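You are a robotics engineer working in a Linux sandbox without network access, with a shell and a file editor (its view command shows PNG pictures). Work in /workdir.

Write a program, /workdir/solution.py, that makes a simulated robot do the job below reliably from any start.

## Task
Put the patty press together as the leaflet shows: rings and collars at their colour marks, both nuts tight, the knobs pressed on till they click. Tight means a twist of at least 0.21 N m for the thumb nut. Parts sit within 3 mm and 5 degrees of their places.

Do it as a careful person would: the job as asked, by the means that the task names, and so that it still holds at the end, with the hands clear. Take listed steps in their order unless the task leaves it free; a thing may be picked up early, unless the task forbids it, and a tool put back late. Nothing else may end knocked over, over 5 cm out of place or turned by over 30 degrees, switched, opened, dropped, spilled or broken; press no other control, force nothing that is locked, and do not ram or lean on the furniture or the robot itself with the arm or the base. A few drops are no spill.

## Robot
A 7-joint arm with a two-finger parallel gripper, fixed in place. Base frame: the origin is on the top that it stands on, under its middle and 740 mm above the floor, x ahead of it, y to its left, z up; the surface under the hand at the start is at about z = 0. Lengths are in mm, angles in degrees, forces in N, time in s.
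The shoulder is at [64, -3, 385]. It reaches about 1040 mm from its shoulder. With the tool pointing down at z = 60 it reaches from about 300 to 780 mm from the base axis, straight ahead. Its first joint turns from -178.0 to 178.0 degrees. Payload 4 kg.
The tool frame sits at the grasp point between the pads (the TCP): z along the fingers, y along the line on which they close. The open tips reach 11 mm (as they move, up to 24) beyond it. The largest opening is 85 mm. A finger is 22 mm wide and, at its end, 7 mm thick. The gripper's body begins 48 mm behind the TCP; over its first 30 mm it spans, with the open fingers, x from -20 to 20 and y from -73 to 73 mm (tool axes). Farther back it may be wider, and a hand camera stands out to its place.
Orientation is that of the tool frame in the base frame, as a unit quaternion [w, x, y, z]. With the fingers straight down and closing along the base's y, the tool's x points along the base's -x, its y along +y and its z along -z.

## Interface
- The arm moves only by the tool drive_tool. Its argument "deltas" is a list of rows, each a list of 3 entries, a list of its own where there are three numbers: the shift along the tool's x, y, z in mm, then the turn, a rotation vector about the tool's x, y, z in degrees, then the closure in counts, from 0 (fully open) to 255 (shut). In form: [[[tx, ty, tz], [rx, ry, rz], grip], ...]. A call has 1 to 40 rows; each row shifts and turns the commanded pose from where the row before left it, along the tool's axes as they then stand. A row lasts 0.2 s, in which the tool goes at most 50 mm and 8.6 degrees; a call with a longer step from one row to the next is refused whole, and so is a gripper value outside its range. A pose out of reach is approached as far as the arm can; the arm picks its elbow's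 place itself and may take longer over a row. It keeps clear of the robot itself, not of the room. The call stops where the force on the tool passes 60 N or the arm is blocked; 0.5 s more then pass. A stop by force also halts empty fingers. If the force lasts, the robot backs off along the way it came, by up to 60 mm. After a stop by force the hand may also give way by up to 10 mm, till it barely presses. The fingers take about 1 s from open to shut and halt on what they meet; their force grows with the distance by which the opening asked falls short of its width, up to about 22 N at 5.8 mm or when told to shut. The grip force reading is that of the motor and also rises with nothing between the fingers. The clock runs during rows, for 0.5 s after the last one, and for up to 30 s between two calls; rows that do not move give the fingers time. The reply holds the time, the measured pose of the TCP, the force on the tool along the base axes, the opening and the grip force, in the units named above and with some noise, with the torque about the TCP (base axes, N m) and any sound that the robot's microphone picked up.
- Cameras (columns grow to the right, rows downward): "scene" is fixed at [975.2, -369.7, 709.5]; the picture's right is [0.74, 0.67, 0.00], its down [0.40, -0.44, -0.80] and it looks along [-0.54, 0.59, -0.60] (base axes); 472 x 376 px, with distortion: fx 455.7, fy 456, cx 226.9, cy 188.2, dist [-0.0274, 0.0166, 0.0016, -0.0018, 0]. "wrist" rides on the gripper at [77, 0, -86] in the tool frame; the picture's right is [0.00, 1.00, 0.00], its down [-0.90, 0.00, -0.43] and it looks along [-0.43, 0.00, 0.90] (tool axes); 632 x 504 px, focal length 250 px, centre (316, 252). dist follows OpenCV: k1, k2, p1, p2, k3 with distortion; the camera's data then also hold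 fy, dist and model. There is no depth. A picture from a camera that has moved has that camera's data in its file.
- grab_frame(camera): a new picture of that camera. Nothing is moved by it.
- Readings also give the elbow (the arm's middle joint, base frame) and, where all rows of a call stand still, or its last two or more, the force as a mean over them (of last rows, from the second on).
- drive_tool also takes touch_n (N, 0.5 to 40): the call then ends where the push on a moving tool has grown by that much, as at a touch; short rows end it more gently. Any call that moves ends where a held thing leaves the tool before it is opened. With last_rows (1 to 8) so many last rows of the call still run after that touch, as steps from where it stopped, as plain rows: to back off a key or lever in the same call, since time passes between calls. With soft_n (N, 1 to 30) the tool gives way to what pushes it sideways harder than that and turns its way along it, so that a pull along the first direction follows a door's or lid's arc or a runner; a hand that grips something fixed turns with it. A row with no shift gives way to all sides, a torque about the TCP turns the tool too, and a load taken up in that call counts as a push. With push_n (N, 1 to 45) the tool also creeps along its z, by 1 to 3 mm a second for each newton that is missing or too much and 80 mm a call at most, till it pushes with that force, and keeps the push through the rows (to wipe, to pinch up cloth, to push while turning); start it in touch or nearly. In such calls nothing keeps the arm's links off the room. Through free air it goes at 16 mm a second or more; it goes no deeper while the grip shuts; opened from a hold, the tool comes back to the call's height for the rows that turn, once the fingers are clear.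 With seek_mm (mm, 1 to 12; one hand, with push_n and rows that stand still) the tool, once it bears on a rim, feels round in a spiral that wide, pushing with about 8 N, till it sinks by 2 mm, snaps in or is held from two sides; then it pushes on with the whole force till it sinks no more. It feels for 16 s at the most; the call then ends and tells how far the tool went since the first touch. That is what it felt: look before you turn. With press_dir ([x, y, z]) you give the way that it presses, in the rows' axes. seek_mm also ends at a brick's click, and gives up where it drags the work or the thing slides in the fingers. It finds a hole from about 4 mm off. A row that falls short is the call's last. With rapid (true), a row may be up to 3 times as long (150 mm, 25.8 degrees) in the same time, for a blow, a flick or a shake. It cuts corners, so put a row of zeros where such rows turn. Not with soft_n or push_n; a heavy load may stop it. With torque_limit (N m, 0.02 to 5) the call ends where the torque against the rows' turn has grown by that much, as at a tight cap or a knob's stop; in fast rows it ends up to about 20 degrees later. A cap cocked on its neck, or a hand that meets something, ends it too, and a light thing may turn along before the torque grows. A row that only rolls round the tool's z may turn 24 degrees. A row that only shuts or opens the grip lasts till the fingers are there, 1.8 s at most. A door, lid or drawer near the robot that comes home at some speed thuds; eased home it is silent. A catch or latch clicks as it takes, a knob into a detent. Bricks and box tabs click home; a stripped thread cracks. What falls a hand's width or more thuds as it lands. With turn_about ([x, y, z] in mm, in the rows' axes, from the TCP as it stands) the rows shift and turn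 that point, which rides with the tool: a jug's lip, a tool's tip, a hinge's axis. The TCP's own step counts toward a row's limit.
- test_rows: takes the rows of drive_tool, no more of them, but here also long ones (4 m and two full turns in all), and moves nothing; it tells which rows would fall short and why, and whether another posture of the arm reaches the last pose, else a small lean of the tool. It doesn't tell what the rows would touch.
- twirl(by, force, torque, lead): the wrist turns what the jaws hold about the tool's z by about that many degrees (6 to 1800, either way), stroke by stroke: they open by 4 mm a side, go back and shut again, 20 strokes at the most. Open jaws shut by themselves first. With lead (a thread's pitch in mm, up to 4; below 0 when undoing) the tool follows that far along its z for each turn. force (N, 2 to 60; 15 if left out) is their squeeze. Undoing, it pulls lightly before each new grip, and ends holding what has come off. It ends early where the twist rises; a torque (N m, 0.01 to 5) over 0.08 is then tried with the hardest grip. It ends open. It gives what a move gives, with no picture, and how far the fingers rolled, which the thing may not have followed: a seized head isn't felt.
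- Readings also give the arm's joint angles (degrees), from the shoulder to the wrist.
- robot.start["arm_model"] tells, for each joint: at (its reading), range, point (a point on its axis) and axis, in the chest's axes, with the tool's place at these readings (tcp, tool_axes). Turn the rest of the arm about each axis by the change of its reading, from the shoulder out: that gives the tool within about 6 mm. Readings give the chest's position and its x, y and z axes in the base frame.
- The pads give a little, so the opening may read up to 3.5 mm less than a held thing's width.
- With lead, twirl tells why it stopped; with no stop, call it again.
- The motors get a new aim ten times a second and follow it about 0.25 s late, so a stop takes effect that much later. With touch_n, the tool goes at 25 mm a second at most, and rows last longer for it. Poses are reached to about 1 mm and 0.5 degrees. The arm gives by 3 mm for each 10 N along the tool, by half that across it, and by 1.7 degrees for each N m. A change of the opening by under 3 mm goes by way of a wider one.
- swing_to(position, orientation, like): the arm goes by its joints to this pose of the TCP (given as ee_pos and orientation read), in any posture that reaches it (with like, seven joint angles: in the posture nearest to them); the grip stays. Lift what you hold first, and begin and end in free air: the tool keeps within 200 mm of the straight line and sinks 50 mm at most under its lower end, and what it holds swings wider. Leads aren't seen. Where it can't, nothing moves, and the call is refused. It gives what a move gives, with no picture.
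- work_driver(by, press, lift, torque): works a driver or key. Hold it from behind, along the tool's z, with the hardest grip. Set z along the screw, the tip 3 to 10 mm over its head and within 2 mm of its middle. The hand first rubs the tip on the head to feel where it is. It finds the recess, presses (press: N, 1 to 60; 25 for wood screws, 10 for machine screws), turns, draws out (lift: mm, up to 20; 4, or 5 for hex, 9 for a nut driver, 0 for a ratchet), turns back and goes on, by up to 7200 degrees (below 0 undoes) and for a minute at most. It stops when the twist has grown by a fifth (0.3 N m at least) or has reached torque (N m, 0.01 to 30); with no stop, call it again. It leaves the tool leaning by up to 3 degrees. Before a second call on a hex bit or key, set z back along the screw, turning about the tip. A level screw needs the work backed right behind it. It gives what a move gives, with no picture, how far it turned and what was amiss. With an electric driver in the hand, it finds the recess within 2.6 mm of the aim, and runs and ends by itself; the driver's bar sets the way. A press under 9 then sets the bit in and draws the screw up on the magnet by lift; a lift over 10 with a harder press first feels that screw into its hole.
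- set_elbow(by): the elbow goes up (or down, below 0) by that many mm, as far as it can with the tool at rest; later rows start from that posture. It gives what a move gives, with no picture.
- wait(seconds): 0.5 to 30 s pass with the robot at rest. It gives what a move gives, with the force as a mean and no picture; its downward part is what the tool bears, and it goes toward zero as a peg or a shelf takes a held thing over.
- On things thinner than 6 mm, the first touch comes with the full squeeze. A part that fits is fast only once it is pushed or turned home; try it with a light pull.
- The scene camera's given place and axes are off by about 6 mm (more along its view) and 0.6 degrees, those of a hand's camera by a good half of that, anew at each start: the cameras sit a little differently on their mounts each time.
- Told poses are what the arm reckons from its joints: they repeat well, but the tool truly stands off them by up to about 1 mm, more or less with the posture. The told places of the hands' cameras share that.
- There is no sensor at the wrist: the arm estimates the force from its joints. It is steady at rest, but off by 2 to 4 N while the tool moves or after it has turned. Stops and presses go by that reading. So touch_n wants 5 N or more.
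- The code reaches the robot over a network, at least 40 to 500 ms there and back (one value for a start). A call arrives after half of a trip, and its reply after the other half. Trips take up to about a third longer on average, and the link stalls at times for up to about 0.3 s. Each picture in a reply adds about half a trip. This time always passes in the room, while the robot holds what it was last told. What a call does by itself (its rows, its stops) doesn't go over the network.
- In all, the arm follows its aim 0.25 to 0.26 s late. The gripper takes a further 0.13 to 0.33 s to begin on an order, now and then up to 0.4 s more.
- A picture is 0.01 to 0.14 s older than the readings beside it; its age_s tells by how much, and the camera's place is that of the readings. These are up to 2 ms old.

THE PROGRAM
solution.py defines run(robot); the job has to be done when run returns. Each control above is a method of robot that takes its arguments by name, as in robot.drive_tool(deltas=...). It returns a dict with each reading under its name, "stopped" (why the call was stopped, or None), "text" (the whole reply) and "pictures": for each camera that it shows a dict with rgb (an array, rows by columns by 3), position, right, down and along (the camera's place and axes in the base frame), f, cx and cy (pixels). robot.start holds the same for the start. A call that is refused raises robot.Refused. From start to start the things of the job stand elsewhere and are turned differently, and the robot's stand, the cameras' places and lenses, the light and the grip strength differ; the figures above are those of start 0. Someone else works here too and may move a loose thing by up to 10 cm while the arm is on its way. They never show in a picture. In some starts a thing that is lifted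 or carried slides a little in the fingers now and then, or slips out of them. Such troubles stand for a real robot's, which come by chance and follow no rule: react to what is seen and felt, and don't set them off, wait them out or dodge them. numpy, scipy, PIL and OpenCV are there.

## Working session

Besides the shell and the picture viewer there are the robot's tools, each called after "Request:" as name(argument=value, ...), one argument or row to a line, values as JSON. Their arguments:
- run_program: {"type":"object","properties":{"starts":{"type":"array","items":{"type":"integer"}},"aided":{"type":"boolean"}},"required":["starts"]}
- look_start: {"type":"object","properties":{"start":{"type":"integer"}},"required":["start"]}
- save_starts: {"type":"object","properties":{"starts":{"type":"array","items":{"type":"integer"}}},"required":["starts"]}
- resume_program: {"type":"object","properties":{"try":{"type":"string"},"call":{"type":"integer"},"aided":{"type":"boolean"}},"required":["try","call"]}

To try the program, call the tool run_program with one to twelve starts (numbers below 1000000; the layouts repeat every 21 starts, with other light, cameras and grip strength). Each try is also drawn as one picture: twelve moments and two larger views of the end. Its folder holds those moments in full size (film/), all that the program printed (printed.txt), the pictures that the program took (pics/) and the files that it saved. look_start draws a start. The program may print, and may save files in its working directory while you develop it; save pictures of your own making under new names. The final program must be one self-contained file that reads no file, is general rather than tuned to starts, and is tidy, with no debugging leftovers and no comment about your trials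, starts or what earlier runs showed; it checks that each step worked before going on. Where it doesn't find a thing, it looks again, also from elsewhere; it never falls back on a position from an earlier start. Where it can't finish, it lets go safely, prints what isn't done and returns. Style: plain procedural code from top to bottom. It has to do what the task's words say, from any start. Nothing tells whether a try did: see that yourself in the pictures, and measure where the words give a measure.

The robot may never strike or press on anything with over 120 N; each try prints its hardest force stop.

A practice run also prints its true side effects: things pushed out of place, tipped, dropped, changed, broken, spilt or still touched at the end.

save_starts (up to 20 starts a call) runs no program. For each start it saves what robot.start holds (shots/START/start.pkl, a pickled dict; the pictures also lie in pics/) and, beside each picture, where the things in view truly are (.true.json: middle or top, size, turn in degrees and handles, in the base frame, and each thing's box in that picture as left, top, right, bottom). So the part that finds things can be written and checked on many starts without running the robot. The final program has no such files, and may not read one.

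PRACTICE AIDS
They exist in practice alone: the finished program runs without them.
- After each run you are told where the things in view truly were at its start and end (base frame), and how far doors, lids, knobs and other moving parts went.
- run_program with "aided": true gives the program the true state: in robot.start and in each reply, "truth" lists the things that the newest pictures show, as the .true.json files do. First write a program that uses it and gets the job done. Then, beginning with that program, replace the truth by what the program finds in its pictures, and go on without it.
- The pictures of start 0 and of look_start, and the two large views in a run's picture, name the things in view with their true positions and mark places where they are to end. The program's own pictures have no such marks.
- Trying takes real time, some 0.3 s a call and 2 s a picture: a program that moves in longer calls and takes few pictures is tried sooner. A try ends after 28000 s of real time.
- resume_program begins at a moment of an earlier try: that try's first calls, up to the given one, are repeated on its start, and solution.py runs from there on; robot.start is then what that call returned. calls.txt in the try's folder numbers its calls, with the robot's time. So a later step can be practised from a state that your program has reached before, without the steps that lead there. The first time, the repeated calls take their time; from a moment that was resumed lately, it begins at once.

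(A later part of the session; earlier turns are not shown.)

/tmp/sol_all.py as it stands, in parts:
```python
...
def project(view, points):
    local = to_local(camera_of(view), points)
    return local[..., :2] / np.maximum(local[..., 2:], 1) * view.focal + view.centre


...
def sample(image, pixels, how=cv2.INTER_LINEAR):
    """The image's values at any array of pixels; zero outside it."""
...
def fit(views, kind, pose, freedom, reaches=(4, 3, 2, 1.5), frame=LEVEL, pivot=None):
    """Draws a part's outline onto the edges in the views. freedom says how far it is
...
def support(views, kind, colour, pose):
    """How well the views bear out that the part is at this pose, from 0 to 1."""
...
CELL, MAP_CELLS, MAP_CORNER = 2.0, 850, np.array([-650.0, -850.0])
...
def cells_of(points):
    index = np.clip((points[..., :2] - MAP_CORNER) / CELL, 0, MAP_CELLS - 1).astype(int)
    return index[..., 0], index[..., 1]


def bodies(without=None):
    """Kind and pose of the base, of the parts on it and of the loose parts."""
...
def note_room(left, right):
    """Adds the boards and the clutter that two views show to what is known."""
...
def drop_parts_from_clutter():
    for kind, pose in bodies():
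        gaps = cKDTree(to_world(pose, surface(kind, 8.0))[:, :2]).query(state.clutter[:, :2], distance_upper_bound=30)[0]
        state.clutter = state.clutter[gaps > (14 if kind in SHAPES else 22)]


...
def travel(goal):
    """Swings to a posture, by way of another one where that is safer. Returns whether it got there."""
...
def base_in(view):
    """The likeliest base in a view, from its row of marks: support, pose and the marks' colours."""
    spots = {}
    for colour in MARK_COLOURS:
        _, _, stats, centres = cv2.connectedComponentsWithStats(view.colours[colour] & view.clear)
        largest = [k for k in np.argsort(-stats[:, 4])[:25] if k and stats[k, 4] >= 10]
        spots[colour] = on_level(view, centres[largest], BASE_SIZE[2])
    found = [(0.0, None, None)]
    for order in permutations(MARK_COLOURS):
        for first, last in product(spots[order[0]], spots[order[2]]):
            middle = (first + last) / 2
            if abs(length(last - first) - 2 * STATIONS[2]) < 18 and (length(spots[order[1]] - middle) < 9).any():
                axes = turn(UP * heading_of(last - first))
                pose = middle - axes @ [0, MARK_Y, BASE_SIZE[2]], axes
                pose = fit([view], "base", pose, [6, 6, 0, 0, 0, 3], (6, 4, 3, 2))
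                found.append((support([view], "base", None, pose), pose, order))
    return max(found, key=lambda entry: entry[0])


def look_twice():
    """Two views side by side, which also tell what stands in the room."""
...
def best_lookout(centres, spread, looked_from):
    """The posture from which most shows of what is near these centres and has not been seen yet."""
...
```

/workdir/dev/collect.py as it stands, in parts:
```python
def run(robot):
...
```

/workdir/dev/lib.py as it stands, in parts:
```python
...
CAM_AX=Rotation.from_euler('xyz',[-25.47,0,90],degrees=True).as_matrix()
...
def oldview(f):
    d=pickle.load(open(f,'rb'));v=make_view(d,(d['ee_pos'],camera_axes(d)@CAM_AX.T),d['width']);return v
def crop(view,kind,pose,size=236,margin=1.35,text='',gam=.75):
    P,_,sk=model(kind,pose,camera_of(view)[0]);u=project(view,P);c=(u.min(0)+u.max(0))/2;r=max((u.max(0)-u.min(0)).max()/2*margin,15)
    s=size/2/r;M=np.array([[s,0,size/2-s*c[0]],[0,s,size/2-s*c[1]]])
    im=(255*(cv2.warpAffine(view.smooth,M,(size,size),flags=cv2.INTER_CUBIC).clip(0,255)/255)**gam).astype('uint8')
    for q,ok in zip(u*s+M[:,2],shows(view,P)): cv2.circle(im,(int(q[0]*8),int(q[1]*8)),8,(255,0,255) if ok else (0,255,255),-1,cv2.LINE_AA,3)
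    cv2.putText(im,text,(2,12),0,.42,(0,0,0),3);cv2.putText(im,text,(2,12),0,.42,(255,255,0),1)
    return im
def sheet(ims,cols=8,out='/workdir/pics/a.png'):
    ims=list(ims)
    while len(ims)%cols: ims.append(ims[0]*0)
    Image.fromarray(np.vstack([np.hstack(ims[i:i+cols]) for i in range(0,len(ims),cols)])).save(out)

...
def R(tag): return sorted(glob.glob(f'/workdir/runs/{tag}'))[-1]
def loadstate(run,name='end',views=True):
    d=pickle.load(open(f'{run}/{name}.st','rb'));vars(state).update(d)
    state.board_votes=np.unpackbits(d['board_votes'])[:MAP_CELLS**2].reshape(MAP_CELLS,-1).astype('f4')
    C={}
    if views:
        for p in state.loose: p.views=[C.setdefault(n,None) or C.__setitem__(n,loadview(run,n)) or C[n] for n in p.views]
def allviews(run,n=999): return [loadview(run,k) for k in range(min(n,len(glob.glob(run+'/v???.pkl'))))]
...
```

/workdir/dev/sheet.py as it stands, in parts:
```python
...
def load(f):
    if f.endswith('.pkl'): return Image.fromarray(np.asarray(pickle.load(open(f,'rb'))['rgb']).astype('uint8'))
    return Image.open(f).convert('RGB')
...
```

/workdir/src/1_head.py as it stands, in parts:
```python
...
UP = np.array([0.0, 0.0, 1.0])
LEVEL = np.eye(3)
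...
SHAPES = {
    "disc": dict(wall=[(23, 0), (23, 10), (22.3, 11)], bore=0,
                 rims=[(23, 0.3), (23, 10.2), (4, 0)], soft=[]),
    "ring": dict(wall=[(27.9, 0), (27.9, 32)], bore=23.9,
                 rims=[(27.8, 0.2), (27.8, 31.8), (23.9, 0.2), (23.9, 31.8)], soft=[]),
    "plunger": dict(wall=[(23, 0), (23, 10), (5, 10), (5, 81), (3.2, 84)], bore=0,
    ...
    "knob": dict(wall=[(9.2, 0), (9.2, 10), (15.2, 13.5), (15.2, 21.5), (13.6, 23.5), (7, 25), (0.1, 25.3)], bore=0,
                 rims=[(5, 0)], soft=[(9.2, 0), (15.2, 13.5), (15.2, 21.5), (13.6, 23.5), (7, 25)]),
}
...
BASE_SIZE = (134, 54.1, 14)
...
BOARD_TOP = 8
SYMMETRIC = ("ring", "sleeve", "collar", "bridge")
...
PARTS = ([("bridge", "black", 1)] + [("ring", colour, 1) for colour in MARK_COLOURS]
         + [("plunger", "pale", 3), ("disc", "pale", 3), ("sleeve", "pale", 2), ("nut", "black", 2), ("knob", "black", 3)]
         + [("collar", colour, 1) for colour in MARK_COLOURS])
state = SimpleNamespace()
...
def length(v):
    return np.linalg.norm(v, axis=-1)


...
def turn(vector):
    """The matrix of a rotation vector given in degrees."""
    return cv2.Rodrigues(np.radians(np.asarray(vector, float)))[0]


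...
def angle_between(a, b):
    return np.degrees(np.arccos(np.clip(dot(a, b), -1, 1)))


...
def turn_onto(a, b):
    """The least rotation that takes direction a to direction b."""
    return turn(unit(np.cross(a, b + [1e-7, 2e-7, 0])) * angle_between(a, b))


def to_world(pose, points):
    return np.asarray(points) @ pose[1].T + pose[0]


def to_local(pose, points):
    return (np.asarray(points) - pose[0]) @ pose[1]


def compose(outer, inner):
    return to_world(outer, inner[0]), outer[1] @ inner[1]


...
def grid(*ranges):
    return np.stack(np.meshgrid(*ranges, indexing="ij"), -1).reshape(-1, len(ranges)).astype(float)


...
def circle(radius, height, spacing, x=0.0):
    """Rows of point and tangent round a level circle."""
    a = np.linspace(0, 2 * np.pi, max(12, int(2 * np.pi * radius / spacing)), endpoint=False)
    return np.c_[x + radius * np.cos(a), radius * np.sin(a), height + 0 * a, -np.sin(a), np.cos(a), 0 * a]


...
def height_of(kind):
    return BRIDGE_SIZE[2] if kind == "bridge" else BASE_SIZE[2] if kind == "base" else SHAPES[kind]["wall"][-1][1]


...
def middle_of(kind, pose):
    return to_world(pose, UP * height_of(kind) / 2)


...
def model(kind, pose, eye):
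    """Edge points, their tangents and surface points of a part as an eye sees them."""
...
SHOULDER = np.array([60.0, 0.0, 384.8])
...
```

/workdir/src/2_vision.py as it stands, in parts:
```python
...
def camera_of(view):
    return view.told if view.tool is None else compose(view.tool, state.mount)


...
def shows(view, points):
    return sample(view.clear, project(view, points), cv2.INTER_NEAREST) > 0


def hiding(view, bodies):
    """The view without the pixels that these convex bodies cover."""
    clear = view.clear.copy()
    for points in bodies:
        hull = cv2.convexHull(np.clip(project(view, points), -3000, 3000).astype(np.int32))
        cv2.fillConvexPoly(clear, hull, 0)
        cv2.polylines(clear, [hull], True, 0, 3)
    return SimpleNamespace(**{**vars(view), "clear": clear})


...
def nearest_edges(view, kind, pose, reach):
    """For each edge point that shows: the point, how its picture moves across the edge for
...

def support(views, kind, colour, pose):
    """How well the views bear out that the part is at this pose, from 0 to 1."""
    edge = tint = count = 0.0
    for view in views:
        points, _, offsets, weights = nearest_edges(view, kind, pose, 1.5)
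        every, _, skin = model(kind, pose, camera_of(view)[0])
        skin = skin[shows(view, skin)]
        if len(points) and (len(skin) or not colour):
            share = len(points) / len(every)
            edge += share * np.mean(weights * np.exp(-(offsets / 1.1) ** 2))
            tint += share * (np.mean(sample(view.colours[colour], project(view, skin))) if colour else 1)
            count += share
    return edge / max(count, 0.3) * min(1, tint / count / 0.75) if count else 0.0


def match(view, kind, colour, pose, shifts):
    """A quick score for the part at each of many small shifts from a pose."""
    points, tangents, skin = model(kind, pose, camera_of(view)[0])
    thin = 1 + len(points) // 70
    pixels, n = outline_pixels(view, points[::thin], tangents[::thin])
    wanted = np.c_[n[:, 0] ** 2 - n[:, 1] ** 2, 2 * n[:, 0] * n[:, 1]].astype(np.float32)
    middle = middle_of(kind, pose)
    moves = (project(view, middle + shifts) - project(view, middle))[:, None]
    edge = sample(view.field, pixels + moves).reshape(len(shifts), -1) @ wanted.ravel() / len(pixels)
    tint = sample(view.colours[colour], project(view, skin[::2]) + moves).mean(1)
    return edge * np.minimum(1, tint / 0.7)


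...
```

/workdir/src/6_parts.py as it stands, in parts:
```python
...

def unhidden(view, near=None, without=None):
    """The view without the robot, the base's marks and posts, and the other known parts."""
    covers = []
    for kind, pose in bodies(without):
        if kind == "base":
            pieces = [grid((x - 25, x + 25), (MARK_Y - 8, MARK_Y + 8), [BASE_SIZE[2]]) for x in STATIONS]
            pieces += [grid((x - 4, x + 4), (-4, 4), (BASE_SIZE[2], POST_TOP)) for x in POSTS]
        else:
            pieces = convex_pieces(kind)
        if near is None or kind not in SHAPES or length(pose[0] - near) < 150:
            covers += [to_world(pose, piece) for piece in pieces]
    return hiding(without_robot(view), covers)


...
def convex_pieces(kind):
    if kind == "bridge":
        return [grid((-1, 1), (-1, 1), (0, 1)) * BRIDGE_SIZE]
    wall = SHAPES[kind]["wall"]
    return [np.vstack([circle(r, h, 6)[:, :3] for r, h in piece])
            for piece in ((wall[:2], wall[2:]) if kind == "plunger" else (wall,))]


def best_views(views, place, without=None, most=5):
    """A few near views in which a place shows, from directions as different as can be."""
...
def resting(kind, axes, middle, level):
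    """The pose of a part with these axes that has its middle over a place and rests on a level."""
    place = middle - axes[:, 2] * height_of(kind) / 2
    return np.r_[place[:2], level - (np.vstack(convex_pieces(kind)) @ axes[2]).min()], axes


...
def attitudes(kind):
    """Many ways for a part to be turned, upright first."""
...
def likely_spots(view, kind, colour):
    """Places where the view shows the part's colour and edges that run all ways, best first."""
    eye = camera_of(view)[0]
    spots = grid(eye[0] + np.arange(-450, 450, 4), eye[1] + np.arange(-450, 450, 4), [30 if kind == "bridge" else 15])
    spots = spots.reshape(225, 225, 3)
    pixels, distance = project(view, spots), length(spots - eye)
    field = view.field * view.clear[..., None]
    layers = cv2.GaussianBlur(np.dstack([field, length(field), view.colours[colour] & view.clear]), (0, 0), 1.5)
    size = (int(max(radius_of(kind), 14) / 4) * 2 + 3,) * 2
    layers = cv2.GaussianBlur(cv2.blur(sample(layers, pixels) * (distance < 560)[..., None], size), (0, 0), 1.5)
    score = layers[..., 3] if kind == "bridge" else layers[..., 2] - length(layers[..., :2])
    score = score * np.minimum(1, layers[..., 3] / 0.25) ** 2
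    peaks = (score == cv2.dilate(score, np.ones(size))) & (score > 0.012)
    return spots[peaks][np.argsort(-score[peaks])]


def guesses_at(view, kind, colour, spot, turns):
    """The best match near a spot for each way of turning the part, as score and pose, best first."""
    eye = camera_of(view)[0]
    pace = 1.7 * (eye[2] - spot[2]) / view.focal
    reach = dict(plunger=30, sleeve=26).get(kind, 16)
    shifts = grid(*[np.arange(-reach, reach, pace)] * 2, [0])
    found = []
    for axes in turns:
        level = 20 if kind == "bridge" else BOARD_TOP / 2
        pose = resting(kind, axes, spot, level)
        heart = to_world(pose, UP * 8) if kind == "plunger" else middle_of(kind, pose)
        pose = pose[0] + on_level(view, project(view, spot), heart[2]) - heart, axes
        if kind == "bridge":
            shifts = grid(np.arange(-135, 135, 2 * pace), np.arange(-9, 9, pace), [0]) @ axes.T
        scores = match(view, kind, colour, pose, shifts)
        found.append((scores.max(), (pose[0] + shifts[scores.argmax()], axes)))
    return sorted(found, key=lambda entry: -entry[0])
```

View /workdir/pics/a.png

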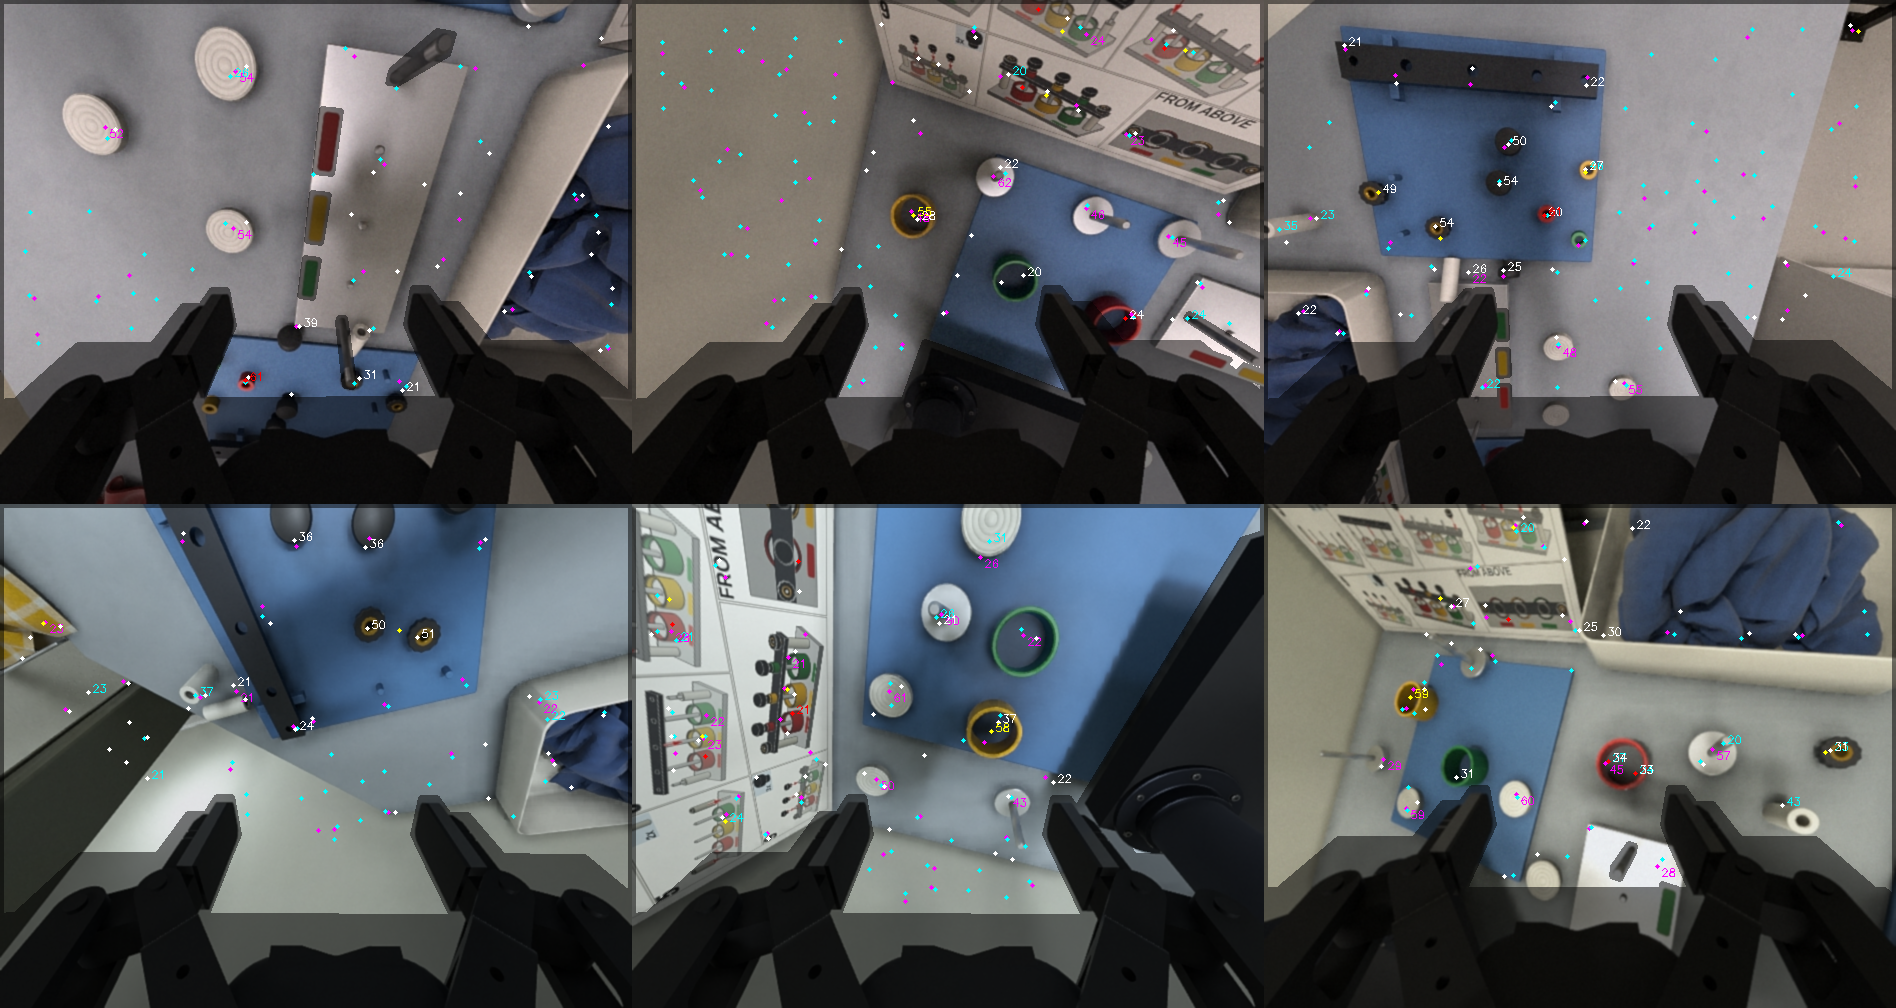

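```bash
cd /workdir && python3 - <<'EOF'
s=open('src/6_parts.py').read()
a=s.index("    peaks = (score ==");b=s.index("def guesses_at")
s=s[:a]+'''    score *= 1 - 0.75 * sample(furniture_in(view), pixels)
    found = []
    while score.max() > 0.025 and len(found) < (12 if kind == "bridge" else 70):
        i, j = np.unravel_index(score.argmax(), score.shape)
        found.append(spots[i, j])
        cv2.circle(score, (int(j), int(i)), SEARCH_REACH[kind] // 3, 0, -1)
    return found


def furniture_in(view):
    """The pixels on clutter that is too large to be a part."""
    taken = np.zeros((MAP_CELLS, MAP_CELLS), np.uint8)
    taken[cells_of(state.clutter)] = 1
    _, labels, stats, _ = cv2.connectedComponentsWithStats(cv2.dilate(taken, np.ones((4, 4))))
    labels = labels[cells_of(state.clutter)]
    tall = np.bincount(labels, state.clutter[:, 2] > 50, len(stats)) > 50
    x, y = project(view, state.clutter[(tall & (stats[:, 2:4].max(1) * CELL > 100))[labels]]).astype(int).T
    mask = np.zeros(view.clear.shape, np.uint8)
    mask[np.clip(y, 0, mask.shape[0] - 1), np.clip(x, 0, mask.shape[1] - 1)] = 1
    return cv2.erode(cv2.dilate(mask, np.ones((35, 35))), np.ones((21, 21)))


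'''+s[b:]
s=s.replace("    reach = dict(plunger=30, sleeve=26).get(kind, 16)\n    shifts = grid(*[np.arange(-reach, reach, pace)] * 2, [0])","    shifts = grid(*[np.arange(-SEARCH_REACH[kind], SEARCH_REACH[kind], pace)] * 2, [0])")
s=s.replace("\ndef unhidden","\nSEARCH_REACH = dict(bridge=90, ring=22, plunger=22, disc=22, sleeve=24, nut=16, knob=16, collar=16)\n\n\ndef unhidden")
s+='''def settle(views, kind, colour, pose, reaches=(4, 3, 3, 2, 1.5)):
    """Fits a loose part, and stands it flat on table or board where the views allow that.
    Returns support and pose."""
    pose = fit(views, kind, pose, [4, 4, 4] + ([2, 2, 4] if kind == "bridge" else [12, 12, 12]), reaches)
    if kind in SYMMETRIC and pose[1][2, 2] < 0:
        pose = compose(pose, (UP * height_of(kind), turn([180, 0, 0])))
    score = support(views, kind, colour, pose)
    vertical = UP * np.sign(pose[1][2, 2])
    if angle_between(pose[1][:, 2], vertical) < (7 if kind in SHAPES else 3):
        low = middle_of(kind, pose)[2] - height_of(kind) / 2
        level = min(0, BOARD_TOP, key=lambda z: abs(z - low))
        known = abs(level - low) < 3
        flat = resting(kind, turn_onto(pose[1][:, 2], vertical) @ pose[1], middle_of(kind, pose), level if known else low)
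        flat = fit(views, kind, flat, [4, 4, 0 if known else 4, 0, 0, 4], (2, 1.5))
        flat_score = support(views, kind, colour, flat)
        if flat_score > 0.92 * score:
            return flat_score, flat
    return score, pose


'''
open('src/6_parts.py','w').write(s)
EOF
cd dev && cat >> lib.py <<'EOF'
TRUTH=json.load(open('/workdir/dev/truth.json'))
def truths(s):
    T={(n,tuple(c)):(n,np.array(c),t) for n,c,y,t in TRUTH[str(s%21)]}
    for t in getattr(state,'truth',{}).values(): T[(t['name'],tuple(t['centre']))]=(t['name'],np.array(t['centre']),t['tilt'])
    return list(T.values())
def nearest_truth(s,kind,pose):
    m=middle_of(kind,pose);n,c,t=min(truths(s),key=lambda e:length((e[1]-m)[:2]));return (n.split()[-1],(m-c).round(1),t) if length((c-m)[:2])<20 else None
EOF
cat > t6.py <<'EOF'
from lib import *
for s in (12,18,19,22):
    r=R(f'014_start{s}');loadstate(r);state.loose=[];V=allviews(r);print('==',s)
    for kind,col,n in PARTS:
        t=time.time();C=[]
        for v in V[::2]:
            u=unhidden(v)
            for i,p in enumerate(likely_spots(u,kind,col)):
                C+=guesses_at(u,kind,col,p,attitudes(kind) if (i<1 or kind=='bridge' and i<3) else [LEVEL])[:1]
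        t1=time.time();C.sort(key=lambda e:-e[0]);out=[];done=[]
        for g,p in C:
            if g<.22 or len(out)>=n+3:break
            if any(length(middle_of(kind,p)-d)<12 for d in done):continue
            done.append(middle_of(kind,p));vs=best_views(V,middle_of(kind,p))
            if len(vs)<2:continue
            out.append((*settle(vs,kind,col,p),g,len(vs)))
        out.sort(key=lambda e:-e[0])
        print(kind,f'{t1-t:.1f}s {time.time()-t1:.1f}s',*[f"| {sc:.2f} g{g:.2f} t{angle_between(p[1][:,2],UP):.0f} "+(lambda x:f'{middle_of(kind,p).round()}' if x is None else (f'OK{length(x[1]):.1f} t{x[2]}' if x[0]==kind else x[0]))(nearest_truth(s,kind,p)) for sc,p,g,k in out])
        state.loose+=[SimpleNamespace(kind=kind,pose=p) for sc,p,g,k in out[:n] if sc>.35]
EOF
python3 t6.py
```

```text
== 12
bridge 7.7s 0.2s | 0.62 g0.37 t0 OK0.7 t0 | 0.44 g0.29 t0 OK10.1 t0 | 0.22 g0.24 t0 [-97.  16.  29.] | 0.19 g0.23 t0 [-97.  49.  24.]
ring 1.2s 0.1s | 0.65 g0.64 t0 OK0.6 t0 | 0.36 g0.23 t0 OK6.4 t0
ring 1.3s 0.1s | 0.70 g0.60 t0 OK0.5 t0 | 0.35 g0.35 t45 [496. 786.  33.] | 0.22 g0.31 t25 [531. 758.  26.]
ring 1.0s 0.1s | 0.56 g0.23 t0 OK0.1 t0 | 0.56 g0.25 t0 OK0.1 t0 | 0.27 g0.63 t0 OK4.4 t0
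plunger 2.5s 0.2s | 0.60 g0.46 t0 OK1.3 t0 | 0.57 g0.46 t0 OK1.0 t0 | 0.57 g0.54 t1 OK1.6 t0 | 0.51 g0.55 t0 disc | 0.49 g0.42 t0 disc | 0.49 g0.33 t2 disc
disc 3.5s 0.4s | 0.78 g0.72 t0 OK0.6 t0 | 0.71 g0.60 t0 OK0.6 t0 | 0.68 g0.62 t0 OK0.7 t0 | 0.19 g0.34 t93 collar | 0.16 g0.36 t7 base | 0.16 g0.36 t33 OK22.7 t0
sleeve 5.2s 0.1s | 0.65 g0.48 t0 OK0.6 t0 | 0.60 g0.45 t0 OK0.3 t0 | 0.30 g0.38 t38 [ 48. 621.  33.] | 0.16 g0.43 t38 [226. 457.  33.] | 0.10 g0.39 t5 collar
nut 1.8s 0.1s | 0.64 g0.56 t0 [121. 718.  16.] | 0.62 g0.54 t0 [ 23. 611.   8.] | 0.34 g0.38 t7 knob | 0.32 g0.36 t0 knob | 0.16 g0.35 t19 collar
knob 2.7s 0.3s | 0.81 g0.69 t0 OK0.9 t0 | 0.79 g0.67 t0 OK0.8 t0 | 0.73 g0.64 t0 OK0.5 t0 | 0.31 g0.39 t67 [574. 424.  16.] | 0.12 g0.38 t19 collar | 0.09 g0.35 t45 collar
collar 0.9s 0.1s | 0.66 g0.55 t31 OK0.9 t30 | 0.50 g0.44 t29 [629. 635.  17.] | 0.05 g0.36 t64 [-380.  542.   12.]
collar 0.6s 0.1s | 0.69 g0.65 t0 OK0.5 t0 | 0.44 g0.43 t24 [570. 769.  18.] | 0.39 g0.34 t11 [503. 811.  12.] | 0.08 g0.39 t62 [-494.  502.   16.]
collar 0.5s 0.1s | 0.65 g0.52 t29 OK0.7 t30 | 0.05 g0.22 t87 [-477.  528.   15.] | 0.03 g0.30 t0 [-454.  468.    7.]
== 18
bridge 7.5s 0.1s | 0.58 g0.42 t0 OK1.0 t0
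ring 1.1s 0.0s | 0.58 g0.63 t0 OK0.6 t0
ring 0.8s 0.1s | 0.72 g0.55 t0 OK0.4 t0 | 0.36 g0.23 t39 [964. 204.  24.]
ring 1.0s 0.0s | 0.60 g0.55 t0 OK0.8 t0
plunger 2.3s 0.2s | 0.59 g0.50 t0 OK0.6 t0 | 0.52 g0.45 t0 OK0.6 t0 | 0.47 g0.38 t0 disc | 0.41 g0.41 t19 disc | 0.36 g0.44 t0 OK4.9 t0 | 0.35 g0.40 t20 disc
disc 2.6s 0.3s | 0.70 g0.61 t0 OK0.8 t0 | 0.70 g0.58 t0 OK1.1 t0 | 0.61 g0.52 t0 plunger | 0.28 g0.40 t113 [483. 326.  30.] | 0.18 g0.33 t116 [490. 434.  27.] | 0.18 g0.29 t8 [480. 342.  10.]
sleeve 4.0s 0.2s | 0.67 g0.56 t0 OK0.7 t0 | 0.63 g0.32 t64 OK1.2 t65 | 0.13 g0.36 t34 [593. 450.  35.] | 0.12 g0.44 t37 [540. 388.  37.] | 0.10 g0.35 t4 collar
nut 1.6s 0.2s | 0.67 g0.55 t0 [549. 383.  16.] | 0.63 g0.52 t0 [589. 455.  16.] | 0.25 g0.35 t7 knob | 0.25 g0.35 t25 [658. 293.  12.] | 0.18 g0.39 t10 collar
knob 1.8s 0.2s | 0.65 g0.62 t0 [656. 289.  21.] | 0.61 g0.63 t18 OK0.9 t0 | 0.29 g0.50 t51 OK2.4 t67 | 0.22 g0.34 t15 collar | 0.19 g0.34 t0 OK6.6 t67 | 0.07 g0.27 t45 [192. 487.  22.]
collar 0.6s 0.1s | 0.69 g0.65 t0 OK0.9 t0 | 0.06 g0.24 t89 [-145.  557.   17.]
collar 0.6s 0.1s | 0.68 g0.67 t0 OK0.9 t0 | 0.38 g0.30 t7 [935. 189.  13.] | 0.38 g0.29 t12 [933. 218.  14.] | 0.28 g0.35 t60 [954. 227.  21.]
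collar 0.5s 0.1s | 0.65 g0.58 t0 OK0.5 t0 | 0.06 g0.22 t33 [-63. 545.  15.]
== 19
bridge 9.0s 0.2s | 0.71 g0.34 t0 OK0.8 t0 | 0.43 g0.32 t0 [727. 295.  25.] | 0.42 g0.27 t0 OK19.9 t0 | 0.17 g0.34 t3 [346. 465.  22.]
ring 1.0s 0.2s | 0.70 g0.56 t0 OK0.5 t0 | 0.28 g0.27 t45 [887.  20.  36.] | 0.19 g0.23 t40 [919.  68.  35.] | 0.14 g0.23 t2 [902.  18.  19.]
ring 1.1s 0.1s | 0.76 g0.62 t0 OK0.3 t0 | 0.36 g0.32 t88 [952. 183.  29.] | 0.26 g0.27 t66 [924. 198.  34.] | 0.16 g0.28 t45 [901. 240.  38.]
ring 1.0s 0.0s | 0.40 g0.56 t0 OK1.3 t0
plunger 2.4s 0.2s | 0.67 g0.47 t0 OK0.3 t0 | 0.63 g0.60 t0 OK0.4 t0 | 0.60 g0.39 t0 OK0.2 t0 | 0.50 g0.51 t0 disc | 0.50 g0.35 t0 disc | 0.48 g0.34 t0 disc
disc 2.3s 0.2s | 0.77 g0.66 t0 OK0.6 t0 | 0.72 g0.59 t0 OK0.6 t0 | 0.70 g0.57 t0 OK0.5 t0 | 0.48 g0.37 t13 OK3.7 t0 | 0.18 g0.33 t40 [510. 682.  23.] | 0.12 g0.36 t20 [434. 147.  17.]
sleeve 3.8s 0.2s | 0.65 g0.36 t0 OK0.7 t0 | 0.17 g0.32 t36 [494. 620.  32.] | 0.15 g0.32 t78 [417. 155.  14.] | 0.14 g0.36 t0 collar | 0.09 g0.32 t31 knob
nut 1.5s 0.1s | 0.71 g0.52 t0 [569. 384.  16.] | 0.65 g0.53 t169 [615. 359.  19.] | 0.34 g0.36 t33 knob | 0.24 g0.35 t10 [599. 293.  14.] | 0.23 g0.38 t16 collar
knob 1.6s 0.2s | 0.82 g0.65 t0 [653. 265.  21.] | 0.82 g0.38 t0 OK0.5 t0 | 0.79 g0.63 t0 [598. 289.  21.] | 0.66 g0.65 t31 OK3.1 t0 | 0.27 g0.43 t56 collar | 0.05 g0.28 t0 [390. 240.  21.]
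collar 0.7s 0.1s | 0.63 g0.51 t89 OK0.7 t90 | 0.47 g0.24 t31 [986.  68.  17.] | 0.27 g0.31 t17 [891.   5.  13.] | 0.23 g0.27 t0 [955. -34.  10.]
collar 0.7s 0.1s | 0.75 g0.64 t0 OK1.1 t0 | 0.38 g0.32 t0 [935. 190.  15.] | 0.37 g0.33 t10 [928. 219.  14.] | 0.18 g0.34 t63 [950. 228.  26.]
collar 0.6s 0.0s | 0.73 g0.55 t32 OK0.8 t33 | 0.06 g0.24 t0 [ 27. 660.  20.]
== 22
bridge 8.1s 0.2s | 0.75 g0.40 t0 OK0.7 t0 | 0.18 g0.24 t3 [1025.  365.   24.] | 0.11 g0.28 t4 [ -4. 213.  17.] | 0.00 g0.24 t1 [353. 293.  26.]
ring 1.0s 0.0s | 0.71 g0.62 t0 OK0.3 t0
ring 0.9s 0.1s | 0.76 g0.59 t0 OK0.6 t0 | 0.29 g0.24 t87 [934. 208.  32.] | 0.28 g0.24 t64 [917. 240.  35.] | 0.04 g0.27 t0 [-108.  294.   22.]
ring 1.0s 0.0s | 0.59 g0.56 t0 OK0.1 t0
plunger 2.3s 0.2s | 0.75 g0.54 t0 OK0.8 t0 | 0.64 g0.44 t0 OK1.1 t0 | 0.61 g0.46 t0 OK0.9 t0 | 0.51 g0.38 t16 disc | 0.50 g0.32 t0 disc | 0.48 g0.41 t7 disc
disc 2.3s 0.3s | 0.78 g0.58 t0 OK0.5 t0 | 0.76 g0.57 t0 OK0.6 t0 | 0.74 g0.54 t0 OK0.8 t0 | 0.23 g0.33 t0 OK8.9 t0 | 0.17 g0.31 t0 collar | 0.14 g0.36 t134 [448. 459.  25.]
sleeve 3.7s 0.1s | 0.75 g0.49 t0 OK0.4 t0 | 0.74 g0.50 t0 OK0.2 t0 | 0.19 g0.47 t3 collar | 0.18 g0.39 t89 OK9.8 t0 | 0.14 g0.42 t23 collar
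nut 1.6s 0.2s | 0.67 g0.51 t0 OK1.0 t0 | 0.52 g0.53 t180 [614. 360.  16.] | 0.26 g0.36 t19 knob | 0.21 g0.41 t6 collar | 0.08 g0.40 t42 collar
knob 1.8s 0.2s | 0.80 g0.63 t0 OK0.9 t0 | 0.80 g0.61 t0 OK1.1 t0 | 0.72 g0.62 t0 OK0.5 t0 | 0.15 g0.37 t32 collar | 0.06 g0.42 t11 collar | 0.01 g0.34 t39 collar
collar 0.6s 0.1s | 0.69 g0.54 t30 OK0.9 t30 | 0.20 g0.24 t55 [-92. 543.  17.]
collar 0.6s 0.1s | 0.75 g0.62 t0 OK0.9 t0 | 0.48 g0.33 t20 [1024.  244.   10.] | 0.34 g0.31 t10 [929. 217.  13.] | 0.29 g0.32 t60 [921. 248.  17.]
collar 0.6s 0.1s | 0.72 g0.58 t0 OK0.8 t0 | 0.17 g0.31 t61 [-31. 532.  19.] | 0.03 g0.27 t17 [-67. 547.  13.]
```

```bash
cd /workdir && python3 - <<'EOF'
s=open('src/6_parts.py').read()
s+='''def standing_of(kind, score, pose):
    """Support weighed by how usual it is for a part to be turned like that."""
    tilt = angle_between(pose[1][:, 2], UP)
    low = to_world(pose, np.vstack(convex_pieces(kind)))[:, 2].min()
    return score * (1 if tilt < 0.5 else 0.93 if tilt < 120 else 0.87) * (low > -4)


def pin_down(views, kind, colour, guess):
    """Searches round a guessed pose for the one that all views bear out best. Returns support and pose."""
    middle = middle_of(kind, guess)
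    near = np.arange(-9, 9.1, 1.5)
    if kind == "bridge":
        shifts = grid(np.arange(-30, 31, 2), near, (0, BOARD_TOP, BASE_SIZE[2], 20)) @ guess[1].T
        rounds = [[turn(UP * change) @ guess[1] for change in (-1.5, 0, 1.5)]]
    else:
        shifts = grid(near, near, (0, 4, BOARD_TOP, BASE_SIZE[2]))
        rounds = [[LEVEL, guess[1]], attitudes(kind)]
    best = 0.0, guess
    for turns in rounds:
        found = []
        for axes in turns:
            pose = resting(kind, axes, middle + (kind == "plunger") * 34 * (axes - guess[1])[:, 2], 0)
            scores = sum(match(view, kind, colour, pose, shifts) for view in views[:3])
            found.append((scores.max(), (pose[0] + shifts[scores.argmax()], axes)))
        found = [settle(views, kind, colour, pose) for _, pose in sorted(found, key=lambda entry: -entry[0])[:6]]
        best = max(found + [best], key=lambda entry: standing_of(kind, *entry))
        if best[0] < 0.27 or best[0] > 0.6 and best[1][1][2, 2] > 0.9999:
            break
    return best


'''
open('src/6_parts.py','w').write(s)
s=open('src/2_vision.py').read()
a=s.index("def support(");b=s.index("def match(")
s=s[:a]+'''def support(views, kind, colour, pose):
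    """How well the views bear out that the part is at this pose, from 0 to 1."""
    edge = tint = count = 0.0
    stem = [0.0]
    for view in views:
        points, _, offsets, weights = nearest_edges(view, kind, pose, 1.5)
        every, _, skin = model(kind, pose, camera_of(view)[0])
        skin = skin[shows(view, skin)]
        if len(points) and (len(skin) or not colour):
            share, hits = len(points) / len(every), weights * np.exp(-(offsets / 1.1) ** 2)
            edge += share * hits.mean()
            tint += share * (np.mean(sample(view.colours[colour], project(view, skin))) if colour else 1)
            count += share
            stem += list(hits[to_local(pose, points)[:, 2] > 25])
    edge /= max(count, 0.3)
    if kind == "plunger":
        edge = min(edge, 1.15 * np.mean(stem))
    return edge * min(1, tint / count / 0.75) if count else 0.0


'''+s[b:]
open('src/2_vision.py','w').write(s)
EOF
cd dev && cat > t7.py <<'EOF'
from lib import *
ims=[]
for s,kind,col,m in ((18,'knob','black',(493,297,14)),(19,'sleeve','pale',(805,395,10)),(22,'nut','black',(614,360,16)),(19,'nut','black',(615,359,16))):
    r=R(f'014_start{s}');loadstate(r);state.loose=[];V=allviews(r);m=np.array(m,float)
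    vs=best_views(V,m,most=8);t=time.time()
    sc,p=pin_down(vs[:5],kind,col,resting(kind,turn([90,0,0]) if kind=='sleeve' else LEVEL,m,0));print(sc,middle_of(kind,p),p[1][:,2],time.time()-t)
    ims+=[crop(v,kind,p,text=f'{v.n} {support([v],kind,col,p):.2f} {support([v],kind,None,p):.2f}',gam=.55) for v in (vs*8)[:8]]
state.mount=(np.array([80.2,-3.4,-87.3]),turn([-.3,0,.2])@CAM_AX)
V=[oldview(f'../runs/006_start0/v{k:02d}.pkl') for k in (29,31,12,15)]
for kind,m in (('knob',(527.3,208.6,8)),('nut',(539.5,309.6,8))): ims+=[crop(v,kind,(np.array(m),LEVEL),gam=.55) for v in V]
sheet(ims)
EOF
python3 t7.py
```

```text
0.66276182877193 [492.88 295.82  13.25] [-0.89 -0.06  0.45] 0.6472511291503906
0.1470478608101978 [790.64 398.82  34.23] [0.09 0.04 1.  ] 0.08781027793884277
0.6986308813326164 [613.62 359.77  16.  ] [0. 0. 1.] 0.059680938720703125
0.716635438550695 [614.96 357.93  16.  ] [ 0. -0.  1.] 0.0552670955657959
```

View /workdir/pics/a.png

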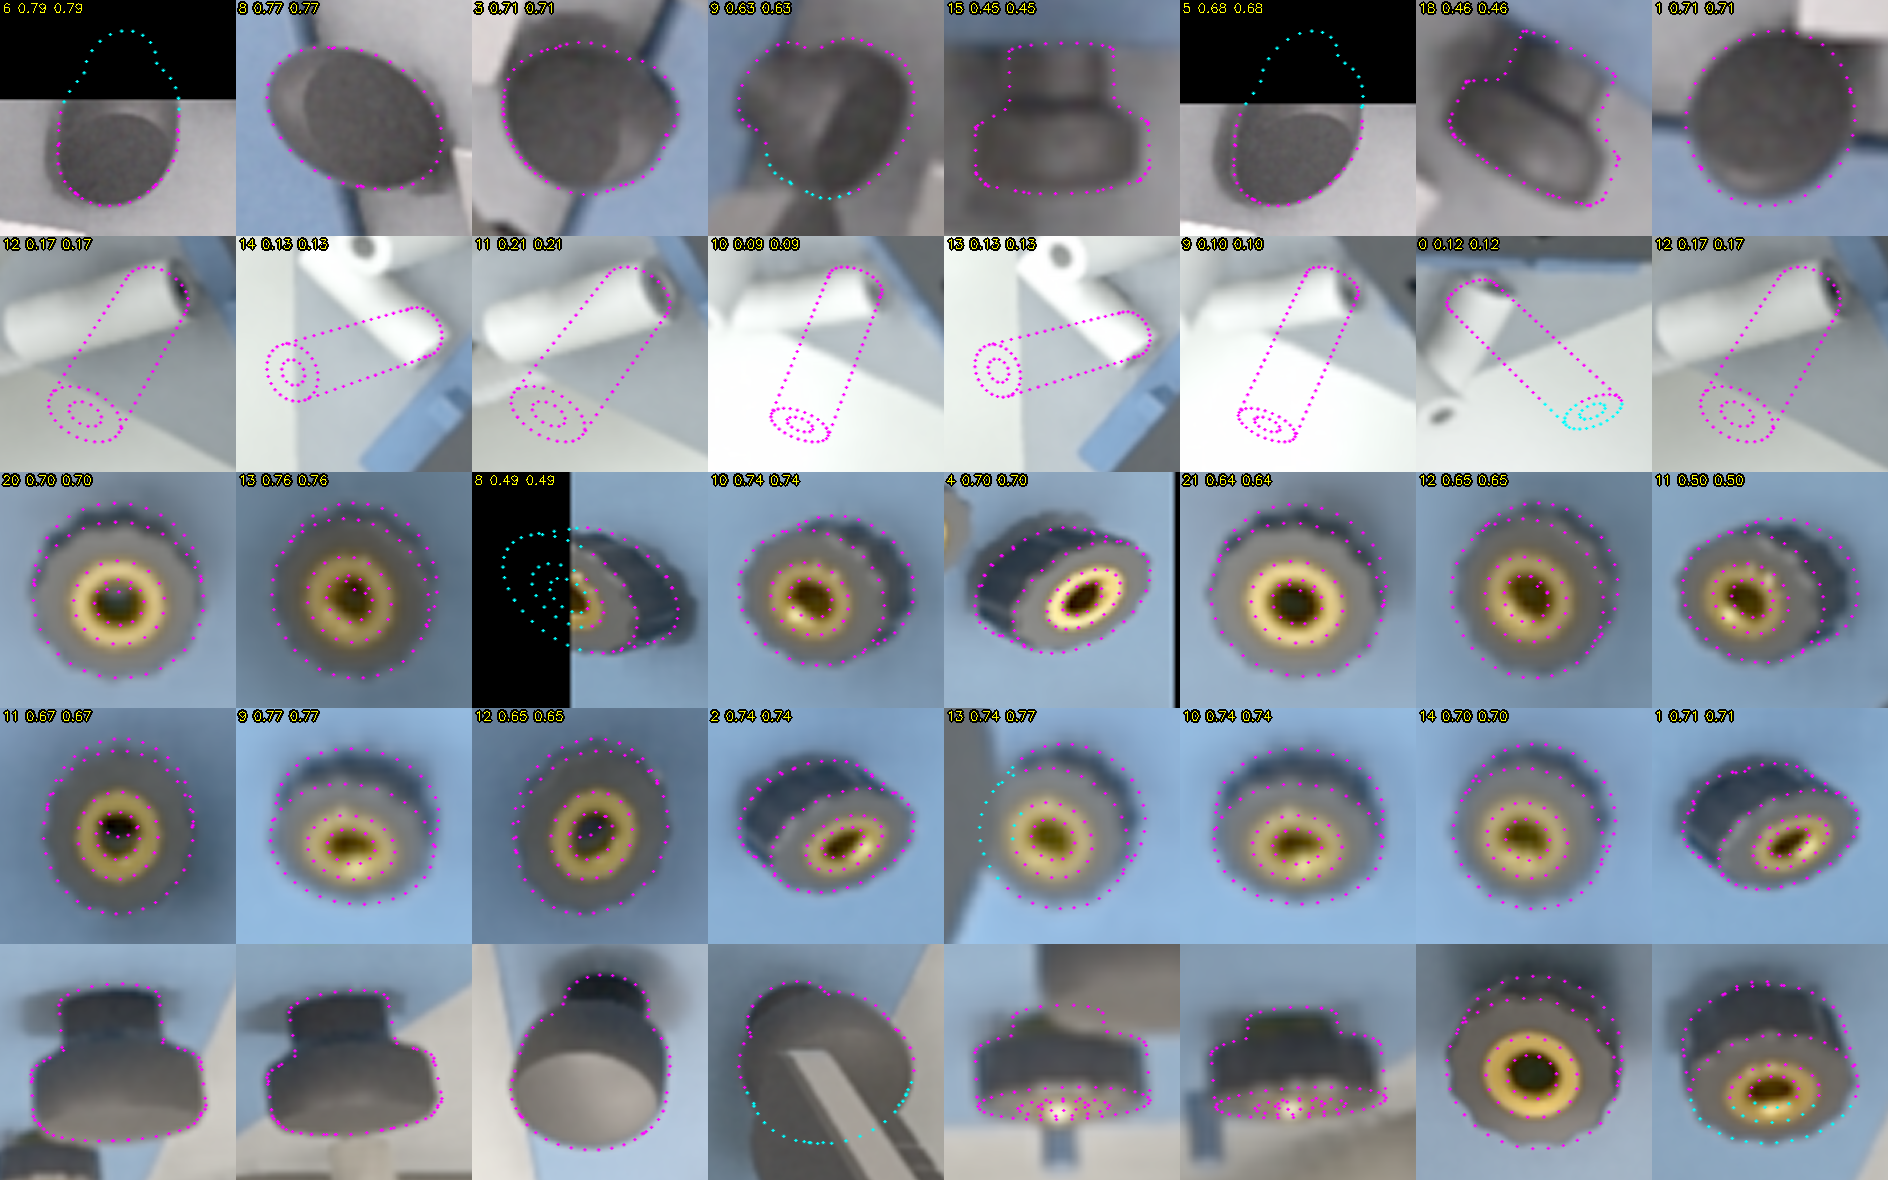

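```bash
cd /workdir && python3 - <<'EOF'
s=open('src/1_head.py').read()
s=s.replace("rims=[(5, 0)], soft=[(9.2, 0), (15.2, 13.5), (15.2, 21.5), (13.6, 23.5), (7, 25)]","rims=[(5, 0), (13.6, 23.5)], soft=[(9.2, 0), (15.2, 13.5), (15.2, 21.5), (7, 25)]")
open('src/1_head.py','w').write(s)
s=open('src/6_parts.py').read()
s=s.replace("collar=16)\n",'collar=16)\nLOOKALIKES = dict(disc="plunger", knob="nut")\nCONVINCING = 0.48\n')
s+='''def missing():
    """Kind and colour of the parts whose places are not all known."""
    known = [(part.kind, part.colour) for part in state.loose + state.fitted]
    return [(kind, colour) for kind, colour, number in PARTS if known.count((kind, colour)) < number]


def identify(views, kind, colour, guess):
    """Takes a guess up among the loose parts if the views bear it out."""
    middle = middle_of(kind, guess)
    if length(middle[:2] - SHOULDER[:2]) > 900:
        return
    views = best_views(views, to_world(guess, UP * 8))
    if len(views) < 2:
        return
    score, pose = pin_down(views, kind, colour, guess)
    if score > CONVINCING and kind in LOOKALIKES:
        other = pin_down(views, LOOKALIKES[kind], colour, pose)
        if other[0] > CONVINCING:
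            kind, (score, pose) = LOOKALIKES[kind], other
    heart = to_world(pose, UP * 8)
    on_furniture = np.mean([sample(furniture_in(view), project(view, heart)) for view in views]) if score > CONVINCING else 0
    if standing_of(kind, score, pose) > CONVINCING + 0.1 * on_furniture + 0.04 * (len(views) < 3) and (kind, colour) in missing():
        state.loose.append(SimpleNamespace(kind=kind, colour=colour, pose=pose, views=views, score=score))
        drop_parts_from_clutter()


def pick_out(views, fresh, depth):
    """Looks for the missing parts in the fresh views. Only at the depth likeliest spots
    of each view are they also tried tilted and lying."""
    for kind, colour in missing():
        guesses = []
        for view in map(unhidden, fresh):
            for rank, spot in enumerate(likely_spots(view, kind, colour)):
                if rank < depth or kind in SHAPES:
                    guesses.append(guess_at(view, kind, colour, spot, attitudes(kind) if rank < depth else [LEVEL]))
        tried = [np.full(3, np.inf)]
        for score, guess in sorted(guesses, key=lambda entry: -entry[0]):
            place = middle_of(kind, guess)
            if score > 0.26 and len(tried) < 8 + 2 * depth and (kind, colour) in missing() and length(tried - place).min() > 5:
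                tried.append(place)
                identify(views, kind, colour, guess)


def search(wanted, near=None, views=()):
    """Looks from one place after another until none of the wanted kinds and colours is missing."""
    views = list(views)
    pick_out(views, views[::2], 1)
    for count in range(1, 17):
        if not set(wanted) & set(missing()):
            return
        close = near is not None and count < 6
        centres = [near] if close else [pose[0] for _, pose in bodies()]
        travel(best_lookout(centres, 25 + 15 * count if close else 100, [view.tool for view in views[::2]]))
        views += look_twice()
        pick_out(views, views[-1:], 3 if close else 1)
        if count % 4 == 0:
            pick_out(views, views[-8::2], 2 + count // 2)


'''
s=s.replace("def guesses_at","def guess_at").replace("for each way of turning the part, as score and pose, best first.","among these ways of turning the part, as score and pose.").replace("    return sorted(found, key=lambda entry: -entry[0])\n\n\ndef settle","    return max(found, key=lambda entry: entry[0])\n\n\ndef settle")
open('src/6_parts.py','w').write(s)
s=open('src/2_vision.py').read()
s=s.replace('''    return SimpleNamespace(**{**vars(view), "clear": clear})''','''    return SimpleNamespace(**{**vars(view), "clear": clear})''')
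s=s.replace('''    tint = sample(view.colours[colour], project(view, skin[::2]) + moves).mean(1)''','''    tint = sample(view.colours[colour] & view.clear, project(view, skin[::2]) + moves).mean(1)''')
open('src/2_vision.py','w').write(s)
EOF
cd dev && cat >> lib.py <<'EOF'
def desc(s,p): 
    x=nearest_truth(s,p.kind,p.pose);t=angle_between(p.pose[1][:,2],UP)
    return f"{p.kind[:4]} {p.score:.2f} "+(f't{t:.0f} ' if t>.1 else '')+(f'{middle_of(p.kind,p.pose).round()}' if x is None else (f'e{length(x[1]):.1f}'+(f'(t{x[2]})' if x[2] else '') if x[0]==p.kind else 'WRONG '+x[0]))
EOF
cat > t8.py <<'EOF'
from lib import *
import cProfile,pstats
def main():
  for r in sorted(glob.glob('/workdir/runs/'+sys.argv[1])):
    s=int(r.split('start')[1]);loadstate(r,views=False);state.loose=[];state.fitted=[];state.clutter=np.zeros((0,3));V=allviews(r);print('==',s);t=time.time();n=0
    for k in range(0,len(V),2):
        if length(V[k].tool[0]-V[k+1].tool[0])<45: break
    V=V[k:]
    for k in range(2,len(V)+1,2):
        note_room(*V[k-2:k])
        if k<8: continue
        pick_out(V[:k],V[:8:2] if k==8 else V[k-1:k],1);c=(k-8)//2
        if c and c%4==0: pick_out(V[:k],V[k-8:k:2],2+c//2)
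        if len(state.loose)>n: print(c,f'{time.time()-t:.0f}s',' | '.join(desc(s,p) for p in state.loose[n:]));n=len(state.loose)
    print('missing',missing(),time.time()-t)
if len(sys.argv)>2: cProfile.run('main()','/tmp/p');pstats.Stats('/tmp/p').sort_stats('cumtime').print_stats(22)
else: main()
EOF
python3 t8.py '014*' p | cut -c1-260
```

```text
== 12
0 18s ring 0.67 e0.8 | ring 0.70 e1.2 | plun 0.52 t1 e1.7 | disc 0.75 t1 e1.0 | disc 0.71 e0.5 | slee 0.55 e0.6 | knob 0.62 e0.5 | coll 0.64 t30 e0.6(t30) | coll 0.70 e0.4 | coll 0.68 t29 e1.1(t30)
1 20s nut 0.67 t169 [ 22. 610.  12.]
2 23s ring 0.68 e0.4 | plun 0.54 e1.3 | disc 0.71 e0.7
3 26s nut 0.50 WRONG knob | knob 0.72 e0.6Traceback (most recent call last):
  File "/workdir/dev/t8.py", line 16, in <module>
    if len(sys.argv)>2: cProfile.run('main()','/tmp/p');pstats.Stats('/tmp/p').sort_stats('cumtime').print_stats(22)
                        ~~~~~~~~~~~~^^^^^^^^^^^^^^^^^^^
    return _pyprofile._Utils(Profile).run(statement, filename, sort)
           ~~~~~~~~~~~~~~~~~~~~~~~~~~~~~~^^^^^^^^^^^^^^^^^^^^^^^^^^^
    prof.run(statement)
    ~~~~~~~~^^^^^^^^^^^
    return self.runctx(cmd, dict, dict)
           ~~~~~~~~~~~^^^^^^^^^^^^^^^^^
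    exec(cmd, globals, locals)
    ~~~~^^^^^^^^^^^^^^^^^^^^^^
  File "<string>", line 1, in <module>
  File "/workdir/dev/t8.py", line 10, in main
    note_room(*V[k-2:k])
    ~~~~~~~~~^^^^^^^^^^^
  File "/tmp/sol_all.py", line 628, in note_room
    points = stereo_points(left, right)
  File "/tmp/sol_all.py", line 607, in stereo_points
    return stereo_points(right, left)
  File "/tmp/sol_all.py", line 607, in stereo_points
    return stereo_points(right, left)
  File "/tmp/sol_all.py", line 607, in stereo_points
    return stereo_points(right, left)
  [Previous line repeated 986 more times]
  File "/tmp/sol_all.py", line 605, in stereo_points
    (eye, axes), other = camera_of(left), camera_of(right)[0]
                         ~~~~~~~~~^^^^^^
  File "/tmp/sol_all.py", line 367, in camera_of
    return view.told if view.tool is None else compose(view.tool, state.mount)
                                               ~~~~~~~^^^^^^^^^^^^^^^^^^^^^^^^
  File "/tmp/sol_all.py", line 106, in compose
    return to_world(outer, inner[0]), outer[1] @ inner[1]
           ~~~~~~~~^^^^^^^^^^^^^^^^^
RecursionError: maximum recursion depth exceeded
```

```bash
cd /workdir && sed -n '/look 11/,$p' runs/014_start12/log.txt | cut -c1-200
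```

```text
37/24   look 11
39/25   drive [-29.8 426.9 194.2] F [ 0.  -1.1  0.4] w 85.1 j [ 77. -74.]   
39/26   look 12
43/27   swing [-26. 613. 267.] [ 74  35 -21 108  84  -7 -65] dq 2   w 85.1
47/28   swing [-235.  275.  244.] [ 85  43 -60 105  22  52 -50] dq 3   w 85.1
47/29   look 13
48/30   drive [-273.4  268.9  254. ] F [-1.1 -0.6 -2.7] w 85.1 j [ 92. -54.]   
48/31   look 14
51/32   swing [-185.  400.  218.] [ 84  50 -47  88  16  63 -33] dq 2   w 85.1
54/33   swing [213. 646. 190.] [ 65  64 -22  44   9  75  15] dq 0   w 85.1
54/34   look 15
55/35   drive [251.8 647.5 182.4] F [-1.  -0.7  0.1] w 85.1 j [63. 18.]   
55/36   look 16
61/37   swing [-198.  177.  202.] [ 89  56 -67 110  29  63 104] dq 1   w 85.1
61/38   look 17
63/39   drive [-238.6  175.9  202.3] F [2.5 1.6 1.9] w 85.1 j [ 95. 102.]   
63/40   look 18
67/41   swing [303. 389. 215.] [ 66  35 -17 110  56  51  41] dq 0   w 85.1
67/42   look 19
69/43   drive [313.2 427.1 217.5] F [1.3 0.8 0.2] w 85.1 j [66. 46.]   
69/44   look 20
72/45   swing [-187.  463.  226.] [ 73  42 -47 109  17  20  53] dq 1   w 85.1
72/46   look 21
74/47   drive [-180.   503.4  231.4] F [ 1.   0.1 -0.4] w 85.1 j [72. 55.]   
74/48   look 22
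```

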